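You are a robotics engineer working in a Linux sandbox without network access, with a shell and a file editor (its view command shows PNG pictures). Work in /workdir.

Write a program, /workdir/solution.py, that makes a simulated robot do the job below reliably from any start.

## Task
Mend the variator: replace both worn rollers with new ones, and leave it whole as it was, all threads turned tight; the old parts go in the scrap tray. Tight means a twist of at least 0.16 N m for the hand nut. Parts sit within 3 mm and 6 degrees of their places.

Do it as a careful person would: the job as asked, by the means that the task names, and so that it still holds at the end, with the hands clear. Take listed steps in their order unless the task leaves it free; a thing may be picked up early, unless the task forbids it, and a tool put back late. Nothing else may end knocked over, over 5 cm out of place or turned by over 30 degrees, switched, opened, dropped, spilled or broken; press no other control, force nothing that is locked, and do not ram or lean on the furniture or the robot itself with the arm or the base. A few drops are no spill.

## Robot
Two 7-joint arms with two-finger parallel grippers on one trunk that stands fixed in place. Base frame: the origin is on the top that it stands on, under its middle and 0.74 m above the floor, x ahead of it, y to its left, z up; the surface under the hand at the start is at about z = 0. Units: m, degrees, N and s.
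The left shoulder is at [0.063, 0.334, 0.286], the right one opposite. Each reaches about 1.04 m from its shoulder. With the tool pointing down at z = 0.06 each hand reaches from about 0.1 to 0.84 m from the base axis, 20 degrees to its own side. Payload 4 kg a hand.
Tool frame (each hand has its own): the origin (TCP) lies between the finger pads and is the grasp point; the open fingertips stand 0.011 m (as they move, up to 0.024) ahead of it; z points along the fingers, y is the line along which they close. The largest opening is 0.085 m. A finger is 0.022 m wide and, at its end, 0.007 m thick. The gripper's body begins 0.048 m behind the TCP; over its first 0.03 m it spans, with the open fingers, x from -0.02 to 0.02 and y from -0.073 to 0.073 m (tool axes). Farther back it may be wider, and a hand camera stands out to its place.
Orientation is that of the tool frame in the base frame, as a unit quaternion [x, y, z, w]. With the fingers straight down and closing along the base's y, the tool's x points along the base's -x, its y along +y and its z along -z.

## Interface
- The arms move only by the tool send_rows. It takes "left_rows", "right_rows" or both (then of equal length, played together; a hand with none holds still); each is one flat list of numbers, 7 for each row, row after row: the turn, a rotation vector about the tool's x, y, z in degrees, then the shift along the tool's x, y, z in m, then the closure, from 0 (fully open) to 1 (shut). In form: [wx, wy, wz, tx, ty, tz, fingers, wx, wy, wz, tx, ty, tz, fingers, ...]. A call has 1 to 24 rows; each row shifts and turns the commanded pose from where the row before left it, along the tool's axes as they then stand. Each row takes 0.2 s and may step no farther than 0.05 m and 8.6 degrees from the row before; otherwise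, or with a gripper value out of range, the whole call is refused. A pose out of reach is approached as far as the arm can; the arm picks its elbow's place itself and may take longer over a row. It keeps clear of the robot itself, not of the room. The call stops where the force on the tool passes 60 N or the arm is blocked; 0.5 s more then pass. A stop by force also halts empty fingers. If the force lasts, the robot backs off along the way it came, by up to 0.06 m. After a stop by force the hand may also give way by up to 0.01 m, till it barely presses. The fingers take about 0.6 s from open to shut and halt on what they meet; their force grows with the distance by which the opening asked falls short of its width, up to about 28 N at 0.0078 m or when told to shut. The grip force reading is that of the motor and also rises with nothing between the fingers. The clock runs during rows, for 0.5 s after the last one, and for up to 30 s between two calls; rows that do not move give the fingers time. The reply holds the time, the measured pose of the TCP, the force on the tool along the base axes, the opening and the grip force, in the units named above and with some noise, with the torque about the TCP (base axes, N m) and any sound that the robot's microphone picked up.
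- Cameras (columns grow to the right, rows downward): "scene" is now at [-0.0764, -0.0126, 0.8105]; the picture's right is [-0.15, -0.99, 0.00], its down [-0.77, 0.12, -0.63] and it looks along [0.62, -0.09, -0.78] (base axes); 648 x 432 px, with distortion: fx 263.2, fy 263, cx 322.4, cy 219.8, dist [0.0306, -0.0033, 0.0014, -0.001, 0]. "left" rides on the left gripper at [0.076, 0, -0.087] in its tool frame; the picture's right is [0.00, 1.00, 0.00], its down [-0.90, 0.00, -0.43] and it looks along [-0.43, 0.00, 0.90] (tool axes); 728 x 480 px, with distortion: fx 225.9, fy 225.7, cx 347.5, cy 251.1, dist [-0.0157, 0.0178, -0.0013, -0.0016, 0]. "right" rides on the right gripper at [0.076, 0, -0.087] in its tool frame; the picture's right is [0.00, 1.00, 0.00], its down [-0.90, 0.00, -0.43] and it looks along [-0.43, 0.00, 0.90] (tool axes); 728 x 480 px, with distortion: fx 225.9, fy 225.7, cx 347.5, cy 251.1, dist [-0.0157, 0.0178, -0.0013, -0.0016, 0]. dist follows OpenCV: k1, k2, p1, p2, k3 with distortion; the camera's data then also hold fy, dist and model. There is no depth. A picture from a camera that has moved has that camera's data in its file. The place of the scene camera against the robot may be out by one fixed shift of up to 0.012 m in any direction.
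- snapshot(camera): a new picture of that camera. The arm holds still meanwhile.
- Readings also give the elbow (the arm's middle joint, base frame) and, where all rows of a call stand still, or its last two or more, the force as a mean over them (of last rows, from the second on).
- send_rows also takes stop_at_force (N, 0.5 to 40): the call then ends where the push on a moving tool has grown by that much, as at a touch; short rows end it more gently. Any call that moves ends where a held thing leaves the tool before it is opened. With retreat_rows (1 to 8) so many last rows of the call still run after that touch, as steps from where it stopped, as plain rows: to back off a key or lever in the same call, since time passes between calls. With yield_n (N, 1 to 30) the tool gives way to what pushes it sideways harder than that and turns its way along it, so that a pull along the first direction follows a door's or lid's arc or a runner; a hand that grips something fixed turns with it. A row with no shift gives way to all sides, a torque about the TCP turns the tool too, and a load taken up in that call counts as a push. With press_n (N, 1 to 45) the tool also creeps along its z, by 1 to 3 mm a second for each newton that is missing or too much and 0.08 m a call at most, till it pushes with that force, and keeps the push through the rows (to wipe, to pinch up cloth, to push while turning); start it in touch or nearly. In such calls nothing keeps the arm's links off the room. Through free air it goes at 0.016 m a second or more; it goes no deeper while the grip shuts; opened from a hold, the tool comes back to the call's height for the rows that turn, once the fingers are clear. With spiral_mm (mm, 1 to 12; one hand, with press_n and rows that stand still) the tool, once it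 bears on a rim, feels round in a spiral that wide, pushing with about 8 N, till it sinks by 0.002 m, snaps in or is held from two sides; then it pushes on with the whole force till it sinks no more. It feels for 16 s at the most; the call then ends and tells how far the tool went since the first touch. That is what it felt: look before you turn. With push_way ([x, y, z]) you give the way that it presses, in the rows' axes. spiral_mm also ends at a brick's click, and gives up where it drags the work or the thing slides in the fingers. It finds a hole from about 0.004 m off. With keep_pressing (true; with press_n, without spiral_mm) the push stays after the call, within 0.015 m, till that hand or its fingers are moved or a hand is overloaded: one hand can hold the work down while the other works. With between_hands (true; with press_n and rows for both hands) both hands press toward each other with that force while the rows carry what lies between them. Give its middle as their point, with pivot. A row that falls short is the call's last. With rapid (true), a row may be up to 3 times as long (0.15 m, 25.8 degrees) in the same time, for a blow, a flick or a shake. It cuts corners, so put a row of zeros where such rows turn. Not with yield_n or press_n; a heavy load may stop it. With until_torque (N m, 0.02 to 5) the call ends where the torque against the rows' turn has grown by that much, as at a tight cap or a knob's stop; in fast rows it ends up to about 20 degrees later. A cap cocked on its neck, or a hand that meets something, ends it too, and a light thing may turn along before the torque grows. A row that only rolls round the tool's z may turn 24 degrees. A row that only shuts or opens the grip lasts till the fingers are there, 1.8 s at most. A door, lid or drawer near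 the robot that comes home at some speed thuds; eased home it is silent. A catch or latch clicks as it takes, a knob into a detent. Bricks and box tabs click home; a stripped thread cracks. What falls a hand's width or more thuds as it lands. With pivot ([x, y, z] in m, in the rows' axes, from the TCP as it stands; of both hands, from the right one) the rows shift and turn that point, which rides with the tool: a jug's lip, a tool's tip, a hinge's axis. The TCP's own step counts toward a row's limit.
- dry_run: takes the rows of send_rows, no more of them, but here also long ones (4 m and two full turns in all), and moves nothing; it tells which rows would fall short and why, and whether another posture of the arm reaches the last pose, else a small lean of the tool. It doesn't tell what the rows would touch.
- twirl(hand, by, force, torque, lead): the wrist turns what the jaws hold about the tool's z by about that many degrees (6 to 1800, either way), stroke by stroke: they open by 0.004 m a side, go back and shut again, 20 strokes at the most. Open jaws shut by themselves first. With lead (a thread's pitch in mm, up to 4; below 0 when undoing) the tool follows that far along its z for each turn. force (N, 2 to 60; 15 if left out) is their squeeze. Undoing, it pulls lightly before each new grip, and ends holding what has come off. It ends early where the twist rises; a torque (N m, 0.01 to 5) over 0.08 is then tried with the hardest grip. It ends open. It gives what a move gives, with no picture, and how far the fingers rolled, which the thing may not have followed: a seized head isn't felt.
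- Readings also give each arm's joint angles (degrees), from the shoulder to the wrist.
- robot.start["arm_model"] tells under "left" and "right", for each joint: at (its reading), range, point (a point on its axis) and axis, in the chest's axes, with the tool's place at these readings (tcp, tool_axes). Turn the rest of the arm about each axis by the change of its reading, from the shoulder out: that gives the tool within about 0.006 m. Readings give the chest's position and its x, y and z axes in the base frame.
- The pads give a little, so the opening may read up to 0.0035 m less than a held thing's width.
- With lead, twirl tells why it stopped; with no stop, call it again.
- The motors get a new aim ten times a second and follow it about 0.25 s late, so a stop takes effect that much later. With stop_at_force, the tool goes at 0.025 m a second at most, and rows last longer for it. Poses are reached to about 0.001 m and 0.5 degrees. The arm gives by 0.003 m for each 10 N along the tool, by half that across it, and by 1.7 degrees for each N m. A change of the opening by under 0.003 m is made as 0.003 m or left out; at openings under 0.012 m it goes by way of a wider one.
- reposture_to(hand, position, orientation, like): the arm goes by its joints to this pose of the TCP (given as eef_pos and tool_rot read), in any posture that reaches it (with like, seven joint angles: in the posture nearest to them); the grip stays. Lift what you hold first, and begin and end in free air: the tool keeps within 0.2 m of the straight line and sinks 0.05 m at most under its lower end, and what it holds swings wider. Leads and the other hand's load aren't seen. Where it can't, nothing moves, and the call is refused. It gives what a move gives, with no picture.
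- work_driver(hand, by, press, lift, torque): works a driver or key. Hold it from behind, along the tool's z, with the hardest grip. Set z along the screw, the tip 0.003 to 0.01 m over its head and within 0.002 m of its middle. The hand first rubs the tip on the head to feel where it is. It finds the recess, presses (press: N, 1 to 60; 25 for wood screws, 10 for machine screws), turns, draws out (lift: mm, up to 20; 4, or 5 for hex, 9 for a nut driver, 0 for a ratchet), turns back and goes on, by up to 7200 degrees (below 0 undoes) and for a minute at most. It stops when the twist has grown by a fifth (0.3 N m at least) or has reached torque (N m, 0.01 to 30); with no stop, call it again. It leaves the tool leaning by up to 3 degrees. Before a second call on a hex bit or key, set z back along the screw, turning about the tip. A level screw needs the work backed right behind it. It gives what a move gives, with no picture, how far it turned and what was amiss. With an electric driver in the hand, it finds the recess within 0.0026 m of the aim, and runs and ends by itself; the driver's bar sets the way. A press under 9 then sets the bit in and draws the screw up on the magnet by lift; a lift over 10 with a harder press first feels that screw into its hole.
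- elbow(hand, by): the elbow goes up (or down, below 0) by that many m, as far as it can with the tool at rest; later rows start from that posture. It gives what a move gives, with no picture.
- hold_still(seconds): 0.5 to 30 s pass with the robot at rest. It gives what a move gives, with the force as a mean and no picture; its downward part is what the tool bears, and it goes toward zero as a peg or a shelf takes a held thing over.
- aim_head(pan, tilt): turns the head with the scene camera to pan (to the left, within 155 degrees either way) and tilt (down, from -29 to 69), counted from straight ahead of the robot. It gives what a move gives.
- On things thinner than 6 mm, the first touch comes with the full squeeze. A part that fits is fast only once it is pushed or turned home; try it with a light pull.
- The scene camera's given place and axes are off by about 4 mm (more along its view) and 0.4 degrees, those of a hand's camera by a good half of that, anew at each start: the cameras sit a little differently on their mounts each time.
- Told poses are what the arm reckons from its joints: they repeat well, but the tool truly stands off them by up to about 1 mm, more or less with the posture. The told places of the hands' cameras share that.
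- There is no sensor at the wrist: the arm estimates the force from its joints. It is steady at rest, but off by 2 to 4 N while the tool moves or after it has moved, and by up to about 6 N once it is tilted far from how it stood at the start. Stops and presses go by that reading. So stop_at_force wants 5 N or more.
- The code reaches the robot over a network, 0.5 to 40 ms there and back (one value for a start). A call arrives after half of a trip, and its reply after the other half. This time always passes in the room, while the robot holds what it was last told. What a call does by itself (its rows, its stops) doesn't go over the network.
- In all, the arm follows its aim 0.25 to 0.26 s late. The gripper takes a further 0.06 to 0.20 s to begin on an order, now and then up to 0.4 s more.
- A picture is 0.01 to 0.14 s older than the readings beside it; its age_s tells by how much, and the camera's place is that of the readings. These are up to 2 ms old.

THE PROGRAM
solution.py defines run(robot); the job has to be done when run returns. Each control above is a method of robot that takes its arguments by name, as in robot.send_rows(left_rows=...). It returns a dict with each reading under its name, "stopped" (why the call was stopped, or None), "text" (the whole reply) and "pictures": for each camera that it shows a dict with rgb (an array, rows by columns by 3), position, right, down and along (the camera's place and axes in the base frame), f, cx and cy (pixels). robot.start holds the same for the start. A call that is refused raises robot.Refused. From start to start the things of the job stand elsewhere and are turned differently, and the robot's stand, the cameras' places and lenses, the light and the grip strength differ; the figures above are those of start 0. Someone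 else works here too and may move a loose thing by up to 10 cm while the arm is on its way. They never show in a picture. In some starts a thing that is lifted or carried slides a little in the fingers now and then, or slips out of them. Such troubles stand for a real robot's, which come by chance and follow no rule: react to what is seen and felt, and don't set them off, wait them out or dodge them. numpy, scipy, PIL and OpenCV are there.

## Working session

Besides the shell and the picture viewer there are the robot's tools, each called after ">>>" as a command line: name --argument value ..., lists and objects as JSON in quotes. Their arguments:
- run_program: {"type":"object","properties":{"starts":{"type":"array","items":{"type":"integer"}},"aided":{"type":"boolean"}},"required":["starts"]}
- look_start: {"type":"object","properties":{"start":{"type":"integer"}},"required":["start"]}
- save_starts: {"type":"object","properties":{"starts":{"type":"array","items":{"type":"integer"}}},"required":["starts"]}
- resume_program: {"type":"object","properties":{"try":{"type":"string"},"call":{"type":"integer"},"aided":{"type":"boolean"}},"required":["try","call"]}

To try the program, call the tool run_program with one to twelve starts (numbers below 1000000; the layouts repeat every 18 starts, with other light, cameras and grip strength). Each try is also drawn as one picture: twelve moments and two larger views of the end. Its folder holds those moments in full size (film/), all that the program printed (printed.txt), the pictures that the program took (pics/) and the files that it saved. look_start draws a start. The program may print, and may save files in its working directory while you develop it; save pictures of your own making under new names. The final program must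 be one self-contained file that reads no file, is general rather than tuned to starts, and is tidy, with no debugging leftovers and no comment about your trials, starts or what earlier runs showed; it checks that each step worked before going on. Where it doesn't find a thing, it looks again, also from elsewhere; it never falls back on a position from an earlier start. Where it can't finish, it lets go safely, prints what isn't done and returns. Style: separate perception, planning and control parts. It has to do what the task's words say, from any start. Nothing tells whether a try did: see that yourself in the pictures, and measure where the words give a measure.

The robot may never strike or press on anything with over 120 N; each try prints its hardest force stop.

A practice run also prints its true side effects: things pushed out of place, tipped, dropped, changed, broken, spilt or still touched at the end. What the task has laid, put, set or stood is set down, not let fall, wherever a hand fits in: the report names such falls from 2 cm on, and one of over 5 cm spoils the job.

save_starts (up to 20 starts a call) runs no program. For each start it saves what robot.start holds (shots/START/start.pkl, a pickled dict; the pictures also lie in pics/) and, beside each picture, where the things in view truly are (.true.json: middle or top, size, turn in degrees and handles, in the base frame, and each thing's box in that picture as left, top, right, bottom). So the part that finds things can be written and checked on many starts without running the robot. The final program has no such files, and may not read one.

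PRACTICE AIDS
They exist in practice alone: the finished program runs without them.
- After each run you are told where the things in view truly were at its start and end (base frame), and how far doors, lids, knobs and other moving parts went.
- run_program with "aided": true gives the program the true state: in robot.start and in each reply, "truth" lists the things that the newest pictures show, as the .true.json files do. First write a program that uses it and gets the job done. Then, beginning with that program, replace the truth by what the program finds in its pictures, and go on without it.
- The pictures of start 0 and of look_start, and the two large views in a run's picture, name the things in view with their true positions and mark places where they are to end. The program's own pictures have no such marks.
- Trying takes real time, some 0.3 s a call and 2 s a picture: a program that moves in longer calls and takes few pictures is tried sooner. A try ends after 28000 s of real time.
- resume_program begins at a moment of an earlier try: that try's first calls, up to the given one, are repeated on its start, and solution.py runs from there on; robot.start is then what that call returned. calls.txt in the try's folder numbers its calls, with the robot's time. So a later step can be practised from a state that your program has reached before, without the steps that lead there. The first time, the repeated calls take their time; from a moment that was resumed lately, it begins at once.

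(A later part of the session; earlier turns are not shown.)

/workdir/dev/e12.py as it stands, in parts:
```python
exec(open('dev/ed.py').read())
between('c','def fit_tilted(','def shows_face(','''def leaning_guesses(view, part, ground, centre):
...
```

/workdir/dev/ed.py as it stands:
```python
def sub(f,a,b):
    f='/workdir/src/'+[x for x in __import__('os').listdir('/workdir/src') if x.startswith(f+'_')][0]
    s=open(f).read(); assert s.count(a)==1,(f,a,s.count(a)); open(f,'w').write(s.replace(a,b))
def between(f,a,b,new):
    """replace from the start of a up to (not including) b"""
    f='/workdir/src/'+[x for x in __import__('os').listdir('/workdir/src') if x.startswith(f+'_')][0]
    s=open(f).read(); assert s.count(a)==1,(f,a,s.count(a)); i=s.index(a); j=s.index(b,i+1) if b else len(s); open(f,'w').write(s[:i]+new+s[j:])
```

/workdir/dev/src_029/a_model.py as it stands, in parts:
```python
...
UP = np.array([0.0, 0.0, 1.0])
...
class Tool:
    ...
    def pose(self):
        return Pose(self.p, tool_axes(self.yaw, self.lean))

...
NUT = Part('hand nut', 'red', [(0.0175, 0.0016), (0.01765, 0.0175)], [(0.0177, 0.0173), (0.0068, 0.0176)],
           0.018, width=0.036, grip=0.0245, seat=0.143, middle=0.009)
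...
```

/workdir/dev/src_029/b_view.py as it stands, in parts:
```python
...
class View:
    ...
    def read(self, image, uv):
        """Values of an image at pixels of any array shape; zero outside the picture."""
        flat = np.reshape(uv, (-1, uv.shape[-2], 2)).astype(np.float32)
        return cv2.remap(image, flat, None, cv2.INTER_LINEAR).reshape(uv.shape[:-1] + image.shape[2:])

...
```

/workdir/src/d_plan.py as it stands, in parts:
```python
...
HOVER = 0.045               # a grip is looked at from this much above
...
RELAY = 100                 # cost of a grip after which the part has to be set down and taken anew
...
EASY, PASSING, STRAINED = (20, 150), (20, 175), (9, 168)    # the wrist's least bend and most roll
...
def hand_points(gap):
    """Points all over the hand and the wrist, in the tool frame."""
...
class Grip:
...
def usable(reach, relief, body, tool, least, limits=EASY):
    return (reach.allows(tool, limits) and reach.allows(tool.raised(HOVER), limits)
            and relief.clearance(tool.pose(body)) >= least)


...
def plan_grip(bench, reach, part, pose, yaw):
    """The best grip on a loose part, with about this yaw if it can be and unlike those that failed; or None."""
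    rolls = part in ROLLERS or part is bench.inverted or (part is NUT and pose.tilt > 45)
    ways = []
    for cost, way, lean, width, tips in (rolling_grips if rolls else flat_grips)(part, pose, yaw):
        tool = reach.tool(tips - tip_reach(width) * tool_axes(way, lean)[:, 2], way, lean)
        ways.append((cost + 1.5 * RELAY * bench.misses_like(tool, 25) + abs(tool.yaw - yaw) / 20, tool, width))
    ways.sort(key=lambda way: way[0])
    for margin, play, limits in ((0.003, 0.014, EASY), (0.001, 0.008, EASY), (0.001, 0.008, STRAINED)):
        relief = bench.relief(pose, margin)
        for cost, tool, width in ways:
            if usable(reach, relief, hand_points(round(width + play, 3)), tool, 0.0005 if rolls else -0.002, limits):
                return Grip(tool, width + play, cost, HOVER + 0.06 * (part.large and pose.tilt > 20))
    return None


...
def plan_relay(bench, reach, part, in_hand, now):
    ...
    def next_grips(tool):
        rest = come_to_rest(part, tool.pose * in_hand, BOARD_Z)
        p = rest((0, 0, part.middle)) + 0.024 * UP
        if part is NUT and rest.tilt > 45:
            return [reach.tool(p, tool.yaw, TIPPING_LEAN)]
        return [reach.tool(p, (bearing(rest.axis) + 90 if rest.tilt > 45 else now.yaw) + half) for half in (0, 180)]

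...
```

```bash
cd /workdir && sed -n 305,375p src/f_job.py; cat src/e_arm.py
```

```text
    def take_in_hand(self, part):
        """End with a round part held, from the spindle or from wherever it lies; it may have fallen back."""
        bench = self.bench
        if self.arm.part is None and not bench.known(part) and (part in bench.stack or part is not NUT):
            view = self.view_seated(part, self.stroke_yaws()[0] if part is NUT else WORK_YAW)
            if view is not None:
                self.note_sightings(view, NEW_ROLLER, bench.centre, 0.2)
                if part is PLATE and bench.posts is None:
                    bench.posts = plate_spin(view, bench.seated(PLATE))
                self.lift_off(part)
                return
            if part is NUT and bench.nut_base < SPINDLE_TOP - 0.003:
                raise Mishap('the hand nut is not seen on the spindle')
            bench.stack = [other for other in bench.stack if other is not part]
        self.fetch(part)

    def lift_off(self, part):
        arm, bench = self.arm, self.bench
        if part is NUT:
            self.unscrew_nut()
        else:
            self.grip_on_spindle(part)
        bench.stack = [other for other in bench.stack if other is not part]
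        arm.move([arm.aim.at_height(SPINDLE_TOP + 0.012 + part.grip)], 0.01)

    def grip_on_spindle(self, part):
        """Take a part that sits on the spindle, also if it is caught a little too high."""
        arm, bench = self.arm, self.bench
        tool = Tool(bench.seated(part).p + part.grip * UP, WORK_YAW)
        arm.move([tool.at_height(arm.aim.p[2]), tool.at_height(SPINDLE_TOP + 0.03), tool.raised(0.018)], 0.02)
        if arm.feel(tool) and arm.pose.p[2] > tool.p[2] + 0.003:
            tool = tool.at_height(arm.pose.p[2] + 0.003)
            arm.move([tool])
        if not arm.take(part, upright(tool.p - part.grip * UP, bench.posts - 30 if part is PLATE else 0.0)):
            raise Mishap(f'the fingers missed the {part.name}')

    def stroke_yaws(self, centre=None):
        """The two ends of a stroke of the wrist."""
        middle = self.reach.middle_yaw(at(self.bench.centre if centre is None else centre, 0))
        return middle - STROKE / 2, middle + STROKE / 2

    def regrip_nut(self, yaw):
        """Bring open fingers round the nut on its thread, with this yaw."""
        arm = self.arm
        arm.part = None
        tool = Tool(self.bench.seated(NUT).p + NUT.grip * UP, yaw)
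        if arm.pose.p[2] > tool.p[2] + 0.016:
            arm.set_fingers(NUT_OPENING)
            self.go(tool.raised(0.022))
            if arm.feel(tool):
                raise Mishap('the fingers came down on the hand nut')
        elif not arm.roll(yaw - arm.aim.yaw, NUT_OPENING):
            raise Mishap('the wrist was stopped at the nut')
        elif np.linalg.norm(arm.pose.p - tool.p) > 0.0008 or abs(arm.aim.lean) > 1:
            arm.move([tool])

    def turn_nut(self, degrees, **options):
        """Shut the fingers and turn the nut, to the left if above 0; tell whether it went all the way."""
        arm, bench = self.arm, self.bench
        before = arm.aim.yaw
        free = arm.roll(degrees, 0, THREAD_PITCH, **options)
        bench.nut_base = float(np.clip(bench.nut_base + THREAD_PITCH * (arm.aim.yaw - before) / 360, NUT.seat, SPINDLE_TOP + 0.001))
        log('stroke', free, arm.aim.yaw, arm.measured().yaw - arm.aim.yaw, arm.twist, bench.nut_base)  # DEV
        if abs(arm.gap - NUT.width) > 0.003:
            raise Mishap('the fingers lost the hand nut')
        return free

    def nut_comes_free(self):
        """Pull lightly at the nut."""
        start = self.arm.aim
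        if not self.arm.feel(start.raised(0.004), step=0.001):


# ======================================================================================
# Control
# ======================================================================================

ROWS_PER_CALL = 24
TOUCH = 6.0                 # N that end a careful move
WRIST_GIVE = 1.7            # degrees for each N m


class Mishap(Failure):
    """A move went amiss in a way that is worth another try."""


def closure(gap):
    return float(np.clip(1 - gap / FULL_GAP, 0, 1))


class Arm:
    """One arm: turns poses into rows, and keeps track of its commanded pose and of what it holds."""

    def __init__(self, robot, side):
        self.robot, self.side = robot, side
        self.reach = Reach(robot.start['arm_model'][side], np.array(robot.start['chest position']))
        self.part = self.in_hand = None
        self.read(robot.start)
        self.lost_at = self.pose.p      # where a part last slipped out
        self.restart()
        self.closure = closure(self.gap)

    def read(self, reply):
        self.pose = Pose(np.array(reply[self.side + '_eef_pos'], float), Rot.from_quat(reply[self.side + '_tool_rot']).as_matrix())
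        self.gap = reply[self.side + '_finger_gap']
        self.twist = reply[self.side + '_torque'][2]
        self.roll_joint = reply[self.side + '_joint angles'][6]
        return reply

    def measured(self):
        """The measured pose as a Tool."""
        yaw = bearing(self.pose.R[:, 1]) - 90
        lean = math.degrees(math.atan2(-self.pose.axis @ heading(yaw), -self.pose.axis[2]))
        about = self.reach.middle_yaw(self.pose.p) + self.roll_joint
        return Tool(self.pose.p, about + wrap(yaw - about), lean)

    def felt_twist(self):
        """The twist against a turn to the right: the mean of its reading and of what the wrist's lag tells."""
        return (self.twist + (self.measured().yaw - self.aim.yaw) / WRIST_GIVE) / 2

    def restart(self):
        """After a stop, the robot's commanded pose is the measured one."""
        self.command, self.aim = self.pose, self.measured()

    @property
    def held(self):
        """The pose of the part in the fingers."""
        return self.pose * self.in_hand

    def send(self, rows, **options):
        """Play rows; tell whether they all ran."""
        for first in range(0, len(rows), ROWS_PER_CALL):
            batch = np.array(rows[first:first + ROWS_PER_CALL], float)
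            reply = self.read(self.robot.send_rows(**{self.side + '_rows': batch.ravel().tolist()}, **options))
            for row in batch:
                self.command = self.command * Pose(row[3:6], Rot.from_rotvec(row[:3], degrees=True).as_matrix())
            stopped = reply['stopped'] or 'out of reach' in reply['text']
            if stopped:
                self.restart()
            if self.part is not None and self.gap < self.part.width - 0.004:
                part, self.part, self.lost_at = self.part, None, self.pose.p
                raise Mishap(f'the {part.name} slipped out of the fingers')
            if stopped:
                return False
        return True

    def row(self, before, after):
        step = before.inverse() * after
        return [*Rot.from_matrix(step.R).as_rotvec(degrees=True), *step.p, self.closure]

    def follow(self, stops, step=0.04, **options):
        """Go through tool poses on straight lines; tell whether the last was reached."""
        rows, before, start = [], self.command, self.aim
        for stop in stops:
            count = max(np.linalg.norm(stop.p - before.p) / step, (abs(stop.yaw - start.yaw) + abs(stop.lean - start.lean)) / 7.5)
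            if count < 0.05 and stop is not stops[-1]:
                continue
            count = max(1, math.ceil(count))
            offset = start.pose.inverse() * before
            slant = Rot.from_matrix(offset.R).as_rotvec()
            for k in range(1, count + 1):
                left = 1 - k / count
                after = start.toward(stop, k / count).pose * Pose(left * offset.p, Rot.from_rotvec(left * slant).as_matrix())
                rows.append(self.row(before, after))
                before = after
            start = stop
        arrived = self.send(rows, **options)
        if arrived:
            self.aim = stops[-1]
        return arrived

    def move(self, stops, step=0.04):
        """Go through free air; then take half of what the hand stands off its aim into account."""
        if not self.follow(stops, step):
            raise Mishap('the arm was stopped on its way')
        error = self.command.inverse() * self.pose
        self.command = self.command * Pose(error.p / 2, Rot.from_rotvec(Rot.from_matrix(error.R).as_rotvec() / 2).as_matrix())

    def feel(self, goal, force=TOUCH, step=0.005):
        """Go slowly toward a pose until something is touched or holds the hand back; tell whether it was."""
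        way = (goal.p - self.aim.p) / max(np.linalg.norm(goal.p - self.aim.p), 1e-6)
        return not self.follow([goal], step, stop_at_force=force) or (goal.p - self.pose.p) @ way > 0.002

    def set_fingers(self, gap):
        self.closure = closure(gap)
        self.send([[0] * 6 + [self.closure]])

    def take(self, part, pose, widest=0.0):
        """Shut the fingers on a part; tell whether they found it, as wide as usual or up to `widest`."""
        self.set_fingers(0)
        if not part.width - 0.0028 < self.gap < max(widest, part.width + 0.0028):
            return False
        self.hold(part, pose)
        return True

    def hold(self, part, pose):
        """Note a part as held; the fingers centre it and set its axis along or square to their closing line."""
        in_hand = self.pose.inverse() * pose
        axis = in_hand.axis * ([0, 1, 0] if part in ROLLERS and self.gap < part.width + 0.0015 else [1, 0, 1])
        normal = np.cross(in_hand.axis, axis)
        size = max(np.linalg.norm(normal), 1e-12)
        squaring = Rot.from_rotvec(normal / size * math.atan2(size, in_hand.axis @ axis)).as_matrix()
        self.part, self.in_hand = part, Pose(in_hand.p * [1, 0, 1], squaring @ in_hand.R)

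    def release(self, gap):
        self.part = None
        self.set_fingers(gap)

    def roll(self, degrees, gap, lead=0.0, per_row=14.0, **options):
        """Set the fingers, then turn about the upright tool's axis, rising by `lead` for each turn to the left."""
        rows = [[0] * 6 + [closure(gap)]] if closure(gap) != self.closure else []
        self.closure = closure(gap)
        count = max(1, math.ceil(abs(degrees) / per_row))
        rise = lead * degrees / 360
        rows += [[0, 0, -degrees / count, 0, 0, -rise / count, self.closure]] * count
        goal = Tool(self.aim.p + rise * UP, self.aim.yaw + degrees, self.aim.lean)
        arrived = self.send(rows, **options)
        if arrived:
            self.aim = goal
        return arrived

    def reposture(self, tool):
        """Go to a pose by the joints, ending with the elbow up."""
        middle = self.reach.middle_yaw(tool.p)
        like = [middle + 180, 26, 0, 89, 0, 65, tool.yaw - middle]
        reply = self.read(self.robot.reposture_to(hand=self.side, position=tool.p.tolist(), like=like,
                                                  orientation=Rot.from_matrix(tool.pose.R).as_quat().tolist()))
        self.restart()
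        if not reply['stopped'] and np.linalg.norm(self.pose.p - tool.p) < 0.003:
            self.command, self.aim = tool.pose, tool
```

```bash
cd /workdir && cat src/a_model.py; cat dev/t1.py; cat dev/wrap.py; cat build.py; ls runs 2>/dev/null | tail; ls
```

```text
"""Mend the variator: take it apart, swap the worn rollers for new ones, and build it up again.

The right hand does the work and sees with its own camera. The file has five parts: what the
hand and the parts look like, perception, planning, control, and the job itself.
Units are metres and degrees, in the robot's base frame unless stated otherwise.
"""
import functools
import itertools
import math
from dataclasses import dataclass

import cv2
import numpy as np
from scipy.optimize import least_squares
from scipy.spatial.transform import Rotation as Rot

# ======================================================================================
# Models of the hand and of the parts
# ======================================================================================

UP = np.array([0.0, 0.0, 1.0])
FULL_GAP = 0.0851
CAMERA_AHEAD = 0.076        # the hand camera's place along the tool's x ...
CAMERA_ABOVE = 0.087        # ... and behind the TCP
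BOARD_Z = 0.009


class Failure(Exception):
    """A step of the job could not be done."""


def at(xy, z):
    return np.array([xy[0], xy[1], z], float)


def heading(degrees):
    return np.array([math.cos(math.radians(degrees)), math.sin(math.radians(degrees)), 0.0])


def bearing(vector):
    return math.degrees(math.atan2(vector[1], vector[0]))


def wrap(degrees, period=360.0):
    return (degrees + period / 2) % period - period / 2


def apart(a, b):
    """Distance as seen from above."""
    return math.hypot(a[0] - b[0], a[1] - b[1])


def turn(axis, degrees):
    return Rot.from_euler(axis, degrees, degrees=True).as_matrix()


@dataclass
class Pose:
    """Place and axes of a body."""
    p: np.ndarray
    R: np.ndarray

    def __call__(self, points):
        return np.asarray(points) @ self.R.T + self.p

    def __mul__(self, other):
        return Pose(self(other.p), self.R @ other.R)

    def inverse(self):
        return Pose(-self.R.T @ self.p, self.R.T)

    @property
    def axis(self):
        return self.R[:, 2]

    @property
    def spin(self):
        return bearing(self.R[:, 0])

    @property
    def tilt(self):
        """Angle between the body's axis and the vertical, either way up."""
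        return math.degrees(math.acos(min(1.0, abs(self.R[2, 2]))))


def upright(p, spin=0.0):
    return Pose(np.array(p, float), turn('z', spin))


def lying(p, axis_bearing):
    return Pose(np.array(p, float), turn('z', axis_bearing) @ turn('y', 90))


def tool_axes(yaw, lean=0.0):
    """Fingers down; the camera on the side that bears yaw + 180; a lean above 0 lifts the camera."""
    return turn('z', yaw) @ turn('y', 180 + lean)


@dataclass
class Tool:
    """A pose of the TCP. The yaw is not wrapped: it follows the wrist joint."""
    p: np.ndarray
    yaw: float
    lean: float = 0.0

    @property
    def pose(self):
        return Pose(self.p, tool_axes(self.yaw, self.lean))

    def raised(self, by):
        return Tool(self.p + by * UP, self.yaw, self.lean)

    def at_height(self, z):
        return Tool(at(self.p, z), self.yaw, self.lean)

    def toward(self, other, share):
        return Tool(self.p + share * (other.p - self.p), self.yaw + share * (other.yaw - self.yaw),
                    self.lean + share * (other.lean - self.lean))


def tip_reach(gap):
    """How far the fingertips stand ahead of the TCP."""
    return 0.024 - 0.013 * (gap / FULL_GAP) ** 2.4


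def hand_blocks(gap):
    """The fingers and the palm, each as two rectangles (x0, x1, y0, y1, z) in the tool frame."""
    tip, half = tip_reach(gap), gap / 2
    finger = [(0.011, half, half + 0.007, tip), (0.011, half, half + 0.008, tip - 0.022),
              (0.013, half, half + 0.020, tip - 0.038), (0.019, half + 0.001, half + 0.029, tip - 0.050),
              (0.020, 0.008, 0.062 + 0.13 * gap, -0.070)]
    blocks = []
    for side in (1, -1):
        sections = [(-x, x, side * y0, side * y1, z) for x, y0, y1, z in finger]
        blocks += list(zip(sections, sections[1:]))
    return blocks + [((-0.020, 0.020, -0.035, 0.035, -0.051), (-0.038, 0.038, -0.045, 0.045, -0.085))]


ARM_BLOCKS = [((-0.049, 0.039, -0.039, 0.039, -0.085), (-0.049, 0.039, -0.039, 0.039, -0.20)),
              ((-0.047, 0.047, -0.047, 0.047, -0.20), (-0.047, 0.047, -0.047, 0.047, -0.35)),
              ((0.045, 0.100, -0.048, 0.048, -0.078), (0.045, 0.100, -0.048, 0.048, -0.16))]


def corners(*rectangles):
    return np.array([(x, y, z) for x0, x1, y0, y1, z in rectangles for x in (x0, x1) for y in (y0, y1)])


def revolve(*rings, count=48):
    """Points on circles (radius, height) about the z axis."""
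    a = np.linspace(0, 2 * math.pi, count, endpoint=False)
    return np.vstack([np.c_[r * np.cos(a), r * np.sin(a), np.full(count, z)] for r, z in rings])


@dataclass(eq=False)
class Part:
    """A round part. Its origin is the middle of its underside; that of a roller is its very middle."""
    name: str
    colour: str
    rings: list             # (radius, height) of the circles that make its outline; the last is the upper rim
    marks: list             # further circles that show as edges
    height: float           # of its top over the origin
    width: float = 0.0      # where the fingers take it
    grip: float = 0.0       # height of the TCP over the origin then
    seat: float = 0.0       # height of the origin in the whole variator
    middle: float = 0.0     # height of its very middle over the origin, for one that can roll

    def __post_init__(self):
        self.radius, self.rim = self.rings[-1]
        self.large = self.radius > 0.03
        self.outline = revolve(*self.rings, count=96 if self.large else 32)
        self.shapes = [(self.outline, self.colour)] + [(revolve(mark), '') for mark in self.marks]


NUT = Part('hand nut', 'red', [(0.0175, 0.0016), (0.01765, 0.0175)], [(0.0177, 0.0173), (0.0068, 0.0176)],
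           0.018, width=0.036, grip=0.0245, seat=0.143, middle=0.009)
WASHER = Part('washer', 'steel', [(0.0168, 0.0057)], [(0.0098, 0.0058)], 0.006, width=0.034, grip=0.0235, seat=0.137)
COVER = Part('dust cover', 'yellow', [(0.072, 0.0), (0.072, 0.030)], [], 0.041, width=0.028, grip=0.054, seat=0.096)
PLATE = Part('ramp plate', 'black', [(0.0621, 0.0019)], [], 0.0245, width=0.030, grip=0.0365, seat=0.100)
PULLEY = Part('sliding pulley', '', [(0.0697, 0.0363)], [(0.067, 0.0365), (0.0257, 0.0295)], 0.046, seat=0.066)
SPINDLE = Part('spindle', '', [(0.005, 0.0155)], [(0.0083, 0.0003)], 0.015, seat=0.140)
NEW_ROLLER = Part('new roller', 'green', [(0.0114, -0.009), (0.0114, 0.009)], [], 0.0115, width=0.018)
WORN_ROLLER = Part('worn roller', 'brown', [(0.011, -0.009), (0.011, 0.009)], [], 0.0115, width=0.018)
ROLLERS = (NEW_ROLLER, WORN_ROLLER)

SPINDLE_TOP = SPINDLE.seat + SPINDLE.height
THREAD_PITCH = 0.002
STAND_HALF = 0.070
STAND_TOP = 0.022
CHANNELS = 6
ROLLER_CIRCLE = 0.0385      # the rollers' distance from the spindle ...
ROLLER_Z = 0.093            # ... and their height in the pulley
STRAY_Z = 0.096             # about the height of one that has fallen beside its channel
WALL_Z = 0.094              # top of the channels' walls ...
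WALL_SIDE = 0.0115          # ... and their distance from a channel's middle
POST_CIRCLE = 0.061         # the pulley's three guide posts ...
POST_Z = 0.112              # ... and their top
SHOE_CIRCLE = 0.056         # the ramp plate's guide shoes, in its own frame
SHOE_Z = 0.012
TRAY_FLOOR = 0.004          # over what the tray stands on


@dataclass
class Box:
    """A rectangular thing. Its origin is the middle of its underside."""
    colour: str
    half: np.ndarray
    height: float
    rounding: float         # radius of its corners ...
    taper: float = 0.0      # ... and by how much it is smaller below

    def __post_init__(self):
        arcs = revolve((self.rounding - self.taper, 0), (self.rounding, self.height), count=16) @ turn('z', 11.25)
        self.shapes = [(arcs + np.sign(arcs) * at(self.half - self.rounding, 0), self.colour)]

    def beyond(self, points):
        """How far points, in the box's own frame, lie outside it as seen from above; below 0 inside."""
        return (np.abs(points[..., :2]) - self.half).max(-1)


BOARD = Box('board', np.array([0.350, 0.165]), BOARD_Z, 0.001)
TRAY = Box('yellow', np.array([0.055, 0.050]), 0.030, 0.006, 0.0013)
import sys,glob,pickle
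exec(''.join(open(f).read() for f in sorted(glob.glob('/workdir/src/[a-f]_*.py'))))
np.set_printoptions(suppress=True, linewidth=200, precision=2)
CAL=np.load('/workdir/dev/cal0.npy')
GAPS={'005f0':0.044,'005g':0.0355,'005g2':0.0355,'005h':0.05,'005h2':0.05,'006w0':0.034,'006w1':0.034,'006w2':0.05,'006c0':0.05,'006c1':0.05,'006c2':0.028,'006c3':0.028,'006c4':0.028,'006c5':0.028,'006r0':0.05,'006r1':0.05,'006r2':0.05,'006r3':0.05,'007p0':0.03,'007p1':0.03,'007p2':0.05}
def old(run,name,cal=CAL):
    d=pickle.load(open(glob.glob(f'/workdir/runs/{run}*/{name}.pkl')[0],'rb'))
    v=View(d['pic'],d.get('gap',GAPS.get(run+name,0.085)),Pose(np.array(d['p']),Rot.from_quat(d['q']).as_matrix()),cal); v.truth=d.get('truth'); v.name=run+name
    return v
def shot(k,cam):
    s=pickle.load(open(f'/workdir/shots/{k}/start.pkl','rb'))
    if cam=='scene': return View(s['pictures'][cam])
    return View(s['pictures'][cam],s[cam+'_finger_gap'],Pose(np.array(s[cam+'_eef_pos']),Rot.from_quat(s[cam+'_tool_rot']).as_matrix()))
def show(ims,cols=2,f='/workdir/v.png'):
    ims=list(ims)
    while len(ims)%cols: ims.append(np.zeros_like(ims[0]))
    cv2.imwrite(f,np.vstack([np.hstack(ims[i:i+cols]) for i in range(0,len(ims),cols)])[:,:,::-1])
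def log(*a): pass
def replies(run):
    f=open(rundir(run)+'/replies.pkl','rb'); out=[]
    while True:
        try: out.append(pickle.load(f))
        except Exception: break
    return out
def state(run,n):
    import base64,zlib
    W=open('/workdir/dev/wrap.py').read(); exec(W[W.index('def _load'):W.index('def skip')],globals())
    d=rundir(run)
    st=pickle.loads(zlib.decompress(base64.b64decode(open(f'{d}/state{n}.txt').read())))
    class S: pass
    s=S(); vars(s).update({k:_load(v,None) for k,v in st['vars'].items()}); s.call=st['call']; return s
def views(run,mount=None,gain=None,call0=0):
    """{call number: View} of all right-hand snapshots of a run"""
    if mount is None:
        d=rundir(run)
        ns=[int(f.split('state')[-1][:-4]) for f in glob.glob(d+'/state*.txt')]
        s=state(run,max(ns)); mount,gain=s.mount,s.gain; call0=state(run,min(ns)).call
    out={}; last=None
    for n,(name,kw,rep) in enumerate(replies(run)):
        if 'right_eef_pos' in rep: last=rep
        if name=='snapshot' and kw['camera']=='right':
            pic=dict(rep['pictures']['right']); pic['rgb']=cv2.imdecode(pic['png'],1)
            v=View(pic,last['right_finger_gap'],Pose(np.array(last['right_eef_pos']),Rot.from_quat(last['right_tool_rot']).as_matrix()),mount,gain)
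            v.truth=rep.get('truth'); out[n+call0]=v
    return out
def label(im,t):
    im=im.copy(); cv2.putText(im,str(t),(5,22),0,0.7,(255,0,0),2); return im
def P(p): return None if p is None else f'<{np.round(p.p*1000,1).tolist()} ax{np.round(np.degrees(p.axis[:2]),1).tolist()} sp{p.spin:.1f}>'
def things(v,name):
    t=v.truth or []
    return [x for x in (t.get('things',t) if isinstance(t,dict) else t) if x['name']==name]
def draw(v,items,s=4,at_=None,size=(320,260)):
    im=cv2.resize(v.rgb,None,fx=s,fy=s,interpolation=cv2.INTER_CUBIC)
    for part,pose,col in items:
      if pose is None: continue
      for sh in part.shapes:
        pts,_=silhouette(v,pose,sh[0])
        for u in v.project(pose(pts)): cv2.circle(im,tuple(np.rint((u+0.5)*s-0.5).astype(int).tolist()),1,col,-1)
    if at_ is None: return im
    u=(v.project(np.array(at_))*s).astype(int); u=np.clip(u,size,(im.shape[1]-size[0],im.shape[0]-size[1]))
    return im[u[1]-size[1]:u[1]+size[1],u[0]-size[0]:u[0]+size[0]]
def calls(run,pat):
    """snapshot call numbers whose following log lines match"""
    import re
    out=[];last=None
    for l in open(rundir(run)+'/log.txt'):
        m=re.match(r'(\d+) snap',l)
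        if m: last=int(m.group(1))
        elif re.search(pat,l) and last not in out: out.append(last)
    return out

def rundir(run): return sorted(glob.glob(f'/workdir/runs/{run}*'),key=len)[0]


# ---------------- dev wrapper ----------------
import pickle, base64, time, traceback, builtins, zlib
np.set_printoptions(suppress=True, linewidth=250, precision=4)
_LOG = open('log.txt', 'w')
def _fmt(x):
    if isinstance(x, Pose): return f'<{np.round(x.p*1000,1).tolist()} ax{np.round(np.degrees(x.axis[:2]),1).tolist()} sp{x.spin:.1f}>'
    if isinstance(x, Tool): return f'T<{np.round(x.p*1000,1).tolist()} y{x.yaw:.1f} l{x.lean:.1f}>'
    if isinstance(x, Grip): return f'G({_fmt(x.tool)} cost={x.cost:.0f})'
    if isinstance(x, np.ndarray): return str(np.round(x * 1000, 1).tolist())
    if isinstance(x, (list, tuple)): return '[' + ' '.join(_fmt(y) for y in x) + ']'
    if isinstance(x, (float, np.floating)): return f'{x:.4g}'
    return str(x)
def log(*a): builtins.print('   ', *[_fmt(x) for x in a], file=_LOG, flush=True)
def print(*a):
    builtins.print(*a); builtins.print('!!!', *a, file=_LOG, flush=True)
_REPAIR = []
def _chaos(s, name, kw):
    '''practice only: let a carried part go on purpose, to see how the program recovers'''
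    if CHAOS == 'miss':
        if name != 'send_rows' or 'stop_at_force' not in kw or not _REPAIR: return None
        arm, rows = _REPAIR[0].arm, np.reshape(kw['right_rows'], (-1, 7)).copy()
        if arm.part not in (PLATE, COVER, WASHER, NUT) or arm.part in _REPAIR[0].bench.stack or apart(arm.pose.p, _REPAIR[0].bench.centre) > 0.03 or rows[0, 5] < 0: return None
        if not hasattr(s, 'rng'): s.rng = 1; s.hits = {}
        n = s.hits[arm.part.name] = s.hits.get(arm.part.name, 0) + 1
        if n == 1: rows[0, 4] += 0.008
        if n == 2 and arm.part is not NUT: rows[:, 3:5] = 0
        kw['right_rows'] = rows.ravel().tolist()
        return None
    if not CHAOS or name != 'send_rows' or not _REPAIR or 'right_rows' not in kw or len(kw) > 1: return None
    arm = _REPAIR[0].arm
    rows = np.reshape(kw['right_rows'], (-1, 7)).copy()
    if CHAOS == 'pulley':
        if arm.part not in ROLLERS or apart(arm.pose.p, _REPAIR[0].bench.centre) > 0.06 or not 0.14 < arm.pose.p[2] < 0.165 or rows[-1, 6] < 0.99: return None
        if not hasattr(s, 'rng'):
            s.rng = np.random.default_rng(int(s.start['pictures']['scene']['rgb'].sum()) if 'scene' in s.start.get('pictures', {}) else 1); s.hits = {}
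        if s.hits.get(arm.part.name, 0) >= 3 or s.rng.random() > 0.8: return None
        s.hits[arm.part.name] = s.hits.get(arm.part.name, 0) + 1
        out = heading(bearing(arm.pose.p - at(_REPAIR[0].bench.centre, 0)))
        shift = arm.pose.R.T @ (out * s.rng.uniform(0, 0.012) + np.cross(UP, out) * s.rng.uniform(-0.024, 0.024) + UP * (s.rng.uniform(0.142, 0.155) - arm.pose.p[2]))
        rows = np.tile([0, 0, 0, 0, 0, 0, 1.0], (10, 1)); rows[:2, 3:6] = shift / 2; rows[3:6, 6] = closure(arm.gap + 0.008); rows[6, 5] = -0.02
        kw['right_rows'] = rows.ravel().tolist()
        return f'INJECTED drop of {arm.part.name} over the pulley'
    if CHAOS in ('large', 'small'):
        if arm.part not in ((COVER, PLATE) if CHAOS == 'large' else (NUT, WASHER)) or len(rows) < 4 or rows[-1, 6] < 0.99: return None
        if not hasattr(s, 'rng'):
            s.rng = np.random.default_rng(int(s.start['pictures']['scene']['rgb'].sum()) if 'scene' in s.start.get('pictures', {}) else 1); s.hits = {}
        pose, off = arm.command, []
        for row in rows:
            pose = pose * Pose(row[3:6], Rot.from_rotvec(row[:3], degrees=True).as_matrix()); off.append(apart(pose.p, _REPAIR[0].bench.centre))
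        ks = [k for k, o in enumerate(off) if (0.012 < o < 0.135 if CHAOS == 'large' else 0.045 < o < 0.10) and (k == 0 or abs(o - off[k - 1]) > 0.01)]
        key = (arm.part.name, off[-1] < 0.05)
        if not ks or s.hits.get(key, 0) >= (1 if CHAOS == 'large' else 2) or s.rng.random() > (0.7 if CHAOS == 'large' else 1): return None
        s.hits[key] = s.hits.get(key, 0) + 1
        k = int(s.rng.choice(ks))
        rows = np.vstack([rows[:k + 1], np.tile([0, 0, 0, 0, 0, 0, 1.0], (5, 1))])[:24]
        rows[k:k + 3, 6] = closure(arm.gap + 0.008)
        kw['right_rows'] = rows.ravel().tolist()
        return f'INJECTED drop of {arm.part.name} {off[k]:.3f} off'
    if arm.part is None or len(rows) < 4 or rows[-1, 6] < 0.99 or np.linalg.norm(rows[:, 3:6], axis=1).sum() < 0.08: return None
    if not hasattr(s, 'rng'):
        s.rng = np.random.default_rng(int(s.start['pictures']['scene']['rgb'].sum()) if 'scene' in s.start.get('pictures', {}) else 1); s.hits = {}
    low = arm.pose.p[2] < 0.08
    if s.hits.get(arm.part.name, 0) >= 3 or s.rng.random() > (CHAOS[0] if low else CHAOS[1]): return None
    s.hits[arm.part.name] = s.hits.get(arm.part.name, 0) + 1
    k = int(s.rng.integers(3, 7)) if low and s.rng.random() > CHAOS[2] else int(s.rng.integers(1, len(rows)))
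    k = min(k, len(rows) - 1)
    rows = np.vstack([rows[:k + 1], np.tile([0, 0, 0, 0, 0, 0, 1.0], (4, 1))])[:24]
    rows[k:k + 2, 6] = closure(arm.gap + 0.008)
    kw['right_rows'] = rows.ravel().tolist()
    return f'INJECTED drop of {arm.part.name} at row {k}'
class _Spy:
    def __init__(s, robot):
        s._r = robot; s.n = CALL0; s.start = robot.start; s.Refused = robot.Refused; s.truth = {}; s.cpu = time.process_time()
        s.out = open('replies.pkl', 'wb'); pickle.dump(('start', {}, s._plain(robot.start)), s.out)
    def _plain(s, rep):
        rep = dict(rep)
        rep['pictures'] = {k: {**v, 'rgb': None, 'png': cv2.imencode('.png', v['rgb'])[1]} for k, v in (rep.get('pictures') or {}).items()}
        return rep
    def __getattr__(s, name):
        if name == 'rng': raise AttributeError
        f = getattr(s._r, name)
        def call(**kw):
            cpu = time.process_time() - s.cpu
            hit = _chaos(s, name, kw)
            rep = f(**kw); s.n += 1
            if hit: rep = {**rep, 'stopped': hit}
            pickle.dump((name, kw, s._plain(rep)), s.out); s.out.flush()
            rows = kw.get('right_rows') or kw.get('left_rows') or []
            opts = ' '.join(f'{k[:5]}={v}' for k, v in kw.items() if k in ('stop_at_force', 'until_torque'))
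            extra = [l for l in rep['text'].split('\n') if any(w in l for w in ('sound', 'heard', 'out of reach'))]
            if name != 'snapshot': R = Rot.from_quat(rep['right_tool_rot']).as_matrix(); j = rep['right_joint angles']
            if name == 'snapshot': builtins.print(f'{s.n} snap', f'cpu{cpu:.1f}' if cpu > 0.4 else '', file=_LOG)
            else: builtins.print(f"{s.n} {rep['clock']:.1f} {name[:4]} {len(rows)//7 or ''} {opts} {np.round(np.array(rep['right_eef_pos'])*1000,1).tolist()} y{bearing(R[:,1])-90:.1f} g{rep['right_finger_gap']*1000:.1f} F{rep['right_ft_force']} Tz{rep['right_torque'][2]} j{j[2]:.0f},{j[6]:.0f}",
                           f'cpu{cpu:.1f}' if cpu > 0.4 else '', (rep['stopped'] or '')[:70], *[e[:150] for e in extra], file=_LOG, flush=True)
            t = rep.get('truth')
            if name == 'snapshot' and t:
                for x in (t.get('things', t) if isinstance(t, dict) else t):
                    line = f"{x['name']} {np.round(np.array(x.get('centre', x.get('top', [0,0,0])))*1000).astype(int).tolist()} yaw {x.get('yaw')} tilt {x.get('tilt')}"
                    if line not in s.truth and s.truth.get('on'): builtins.print('      T', line, file=_LOG)
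                    s.truth[line] = 1
                s.truth['on'] = 1
            s.cpu = time.process_time()
            return rep
        return call
def _dump(o):
    if isinstance(o, Part): return ('@part', o.name)
    if isinstance(o, (Pose, Tool, Board, Reach, Arm, Bench)):
        d = {k: _dump(v) for k, v in vars(o).items() if k not in ('robot', 'bare', 'grid', 'far')}
        return ('@' + type(o).__name__, d)
    if isinstance(o, (list, tuple)): return ('@seq', type(o) is tuple, [_dump(x) for x in o])
    return o
def _load(o, robot):
    if isinstance(o, tuple):
        if o[0] == '@part': return next(p for p in globals().values() if isinstance(p, Part) and p.name == o[1])
        if o[0] == '@seq': r = [_load(x, robot) for x in o[2]]; return tuple(r) if o[1] else r
        d = {k: _load(v, robot) for k, v in o[1].items()}; cls = globals()[o[0][1:]]
        x = Bench(d['board'], d['centre']) if cls is Bench else cls.__new__(cls)
        vars(x).update(d)
        if cls is Arm: x.robot = robot
        return x
    return o
def skip(repair, number):
    _REPAIR[:] = [repair]
    if number < STEP0 or (ONLY and number not in ONLY): return True
    if number > STEP1: raise SystemExit
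    if number == STEP0 and STATE:
        vars(repair).update({k: _load(v, repair.robot) for k, v in pickle.loads(zlib.decompress(base64.b64decode(STATE)))['vars'].items()})
    state = {'vars': {k: _dump(v) for k, v in vars(repair).items() if k != 'robot'}, 'call': repair.robot.n, 'start': {k: repair.robot.start[k] for k in ('arm_model', 'chest position')}}
    open(f'state{number}.txt', 'wb').write(base64.b64encode(zlib.compress(pickle.dumps(state))))
    builtins.print(f'=== step {number} {repair.steps()[number][0]} (after call {repair.robot.n})', file=_LOG, flush=True)
    return False
_run = run
def run(robot):
    spy = _Spy(robot)
    if STATE: spy.start = {**pickle.loads(zlib.decompress(base64.b64decode(STATE)))['start'], **robot.start}
    try: _run(spy)
    except SystemExit: pass
    except Exception:
        traceback.print_exc(file=_LOG); _LOG.flush(); raise
"""build.py final | dev [--until N] [--from RUN STEP]"""
import sys,glob,pickle,base64,zlib
src=''.join(open(f).read() for f in sorted(glob.glob('/workdir/src/[a-z]_*.py')))
a=sys.argv[1:]
if a[0]=='final':
    out=''.join(l for l in src.splitlines(True) if not l.rstrip().endswith('# DEV'))
else:
    s0,s1,state,call=0,99,'',0
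    if '--until' in a: s1=int(a[a.index('--until')+1])
    if '--from' in a:
        run,s0=a[a.index('--from')+1],int(a[a.index('--from')+2])
        d=sorted(glob.glob(f'/workdir/runs/{run}*'),key=len)[0]
        state=open(f'{d}/state{s0}.txt').read(); call=pickle.loads(zlib.decompress(base64.b64decode(state)))['call']
        print('resume',d.split('/')[-1],'call',call)
    chaos=eval(a[a.index('--chaos')+1]) if '--chaos' in a else None
    only=eval(a[a.index('--only')+1]) if '--only' in a else None
    out=src+f'\nONLY={only!r}\nCHAOS={chaos!r}\nSTEP0,STEP1,CALL0,STATE={s0},{s1},{call},{state!r}\n'+open('/workdir/dev/wrap.py').read()
open('/workdir/solution.py','w').write(out); compile(out,'s','exec'); print(len(out.splitlines()),'lines')
030_start12
030_start5
030_start8
030_start9
031_start14
031_start15
031_start16
031_start17
031_start3
031_start9
build.py
dev
last.sh
m_left0.png
m_left1.png
m_right0.png
m_right1.png
m_scene0.png
m_scene1.png
mont.py
pics
runs
shots
solution.py
src
start0
v.png
v1.png
v2.png
```

```bash
cd /workdir && cp -r src dev/src_031 && python - <<'E'
exec(open('dev/ed.py').read())
sub('d','''    for margin, play, limits in ((0.003, 0.014, EASY), (0.001, 0.008, EASY), (0.001, 0.008, STRAINED)):
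        relief = bench.relief(pose, margin)
        for cost, tool, width in ways:
            if usable(reach, relief, hand_points(round(width + play, 3)), tool, 0.0005 if rolls else -0.002, limits):
                return Grip(tool, width + play, cost, HOVER + 0.06 * (part.large and pose.tilt > 20))
    return None
''','''    wide, narrow = bench.relief(pose), bench.relief(pose, 0.001)
    demands = ((wide, 0.014, EASY), (narrow, 0.008, EASY), (narrow, 0.008, STRAINED))
    ranks = [[way for way in ways if way[0] < RELAY], [way for way in ways if way[0] >= RELAY]]
    for rank, (relief, play, limits) in itertools.product(ranks, demands):
        for cost, tool, width in rank:
            if usable(reach, relief, hand_points(round(width + play, 3)), tool, 0.0005 if rolls else -0.002, limits):
                return Grip(tool, width + play, cost, HOVER + 0.06 * (part.large and pose.tilt > 20))
    return None
''')
sub('d','''        p = rest((0, 0, part.middle)) + 0.024 * UP
        if part is NUT and rest.tilt > 45:
''','''        p = rest((0, 0, part.middle)) + 0.02 * UP if rest.tilt > 45 else rest.p + (part.grip or 0.02) * UP
        if part is NUT and rest.tilt > 45:
''')
E
grep -n "pick\|lay\|!!!" runs/031_start9/log.txt | tail -30; tail -3 runs/031_start9/printed.txt; grep -n "=== step" runs/031_start3/log.txt runs/030_start9/log.txt
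```

```text
56:    lay hand nut T<[629.2, -93.9, 33.5] y-90.0 l-0.1>
58:!!! Trying again: the hand nut slipped out of the fingers.
74:    pick hand nut <[542.8, -202.8, 127.3] ax[1.5, -1.8] sp2.5> G(T<[542.8, -202.8, 151.8] y-105.0 l0.0> cost=1)
78:    pick hand nut <[543.3, -203.8, 125.9] ax[-0.1, -0.7] sp0.2> G(T<[543.3, -203.8, 150.4] y-105.0 l0.0> cost=1)
82:    lay hand nut T<[629.2, -93.6, 33.4] y-90.0 l-0.7>
84:!!! Trying again: the hand nut slipped out of the fingers.
92:    pick hand nut <[551.8, -185.3, 126.5] ax[-1.5, 4.9] sp-1.4> G(T<[551.2, -183.2, 150.9] y-73.2 l-5.1> cost=1)
96:    pick hand nut <[552.1, -183.8, 126.1] ax[-0.1, -1.2] sp-2.1> G(T<[552.1, -183.8, 150.6] y-90.0 l0.0> cost=0)
100:    pick hand nut <[551.9, -183.9, 125.8] ax[-0.0, -1.3] sp-1.2> G(T<[551.9, -183.9, 150.3] y-90.0 l0.0> cost=0)
104:    lay hand nut T<[629.2, -93.8, 33.3] y-90.0 l-1.4>
110:    pick hand nut <[629.0, -94.3, 9.0] ax[0.0, -0.0] sp-1.3> G(T<[629.0, -94.3, 33.5] y-90.0 l0.0> cost=0)
114:    pick hand nut <[628.9, -94.4, 9.0] ax[-0.0, 0.0] sp-0.0> G(T<[628.9, -94.4, 33.5] y-90.0 l0.0> cost=0)
119:!!! Trying again: the hand nut slipped out of the fingers.
129:    pick hand nut <[713.5, -40.3, 26.6] ax[26.2, -50.9] sp-64.2> None
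133:    pick hand nut <[722.4, -57.4, 26.7] ax[-26.4, 50.9] sp124.5> None
137:    pick hand nut <[714.3, -41.1, 26.8] ax[25.3, -51.3] sp-65.8> None
141:    pick hand nut <[722.8, -57.3, 26.7] ax[-26.4, 50.8] sp-69.4> None
145:    pick hand nut <[714.2, -41.2, 26.7] ax[26.0, -51.0] sp-63.8> None
149:    pick hand nut <[722.4, -57.3, 26.7] ax[-25.9, 51.1] sp-61.0> None
153:    pick hand nut <[714.9, -41.9, 26.6] ax[26.3, -50.9] sp-63.4> None
157:    pick hand nut <[722.3, -57.3, 26.7] ax[-25.0, 51.6] sp115.0> None
161:    pick hand nut <[714.3, -41.6, 26.6] ax[25.7, -51.2] sp118.6> None
165:    pick hand nut <[722.7, -56.8, 26.7] ax[-26.4, 50.8] sp-62.0> None
171:!!! Could not screw the hand nut tight: no way was found to pick the hand nut up. Not done: screw the hand nut tight; check the whole.
Trying again: the hand nut slipped out of the fingers.
Trying again: the hand nut slipped out of the fingers.
Could not screw the hand nut tight: no way was found to pick the hand nut up. Not done: screw the hand nut tight; check the whole.
runs/031_start3/log.txt:1:=== step 0 find the variator (after call 0)
runs/031_start3/log.txt:18:=== step 1 undo the hand nut (after call 9)
runs/031_start3/log.txt:87:=== step 10 screw the hand nut tight (after call 54)
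runs/030_start9/log.txt:1:=== step 0 find the variator (after call 0)
runs/030_start9/log.txt:18:=== step 1 undo the hand nut (after call 9)
runs/030_start9/log.txt:103:=== step 10 screw the hand nut tight (after call 60)
```

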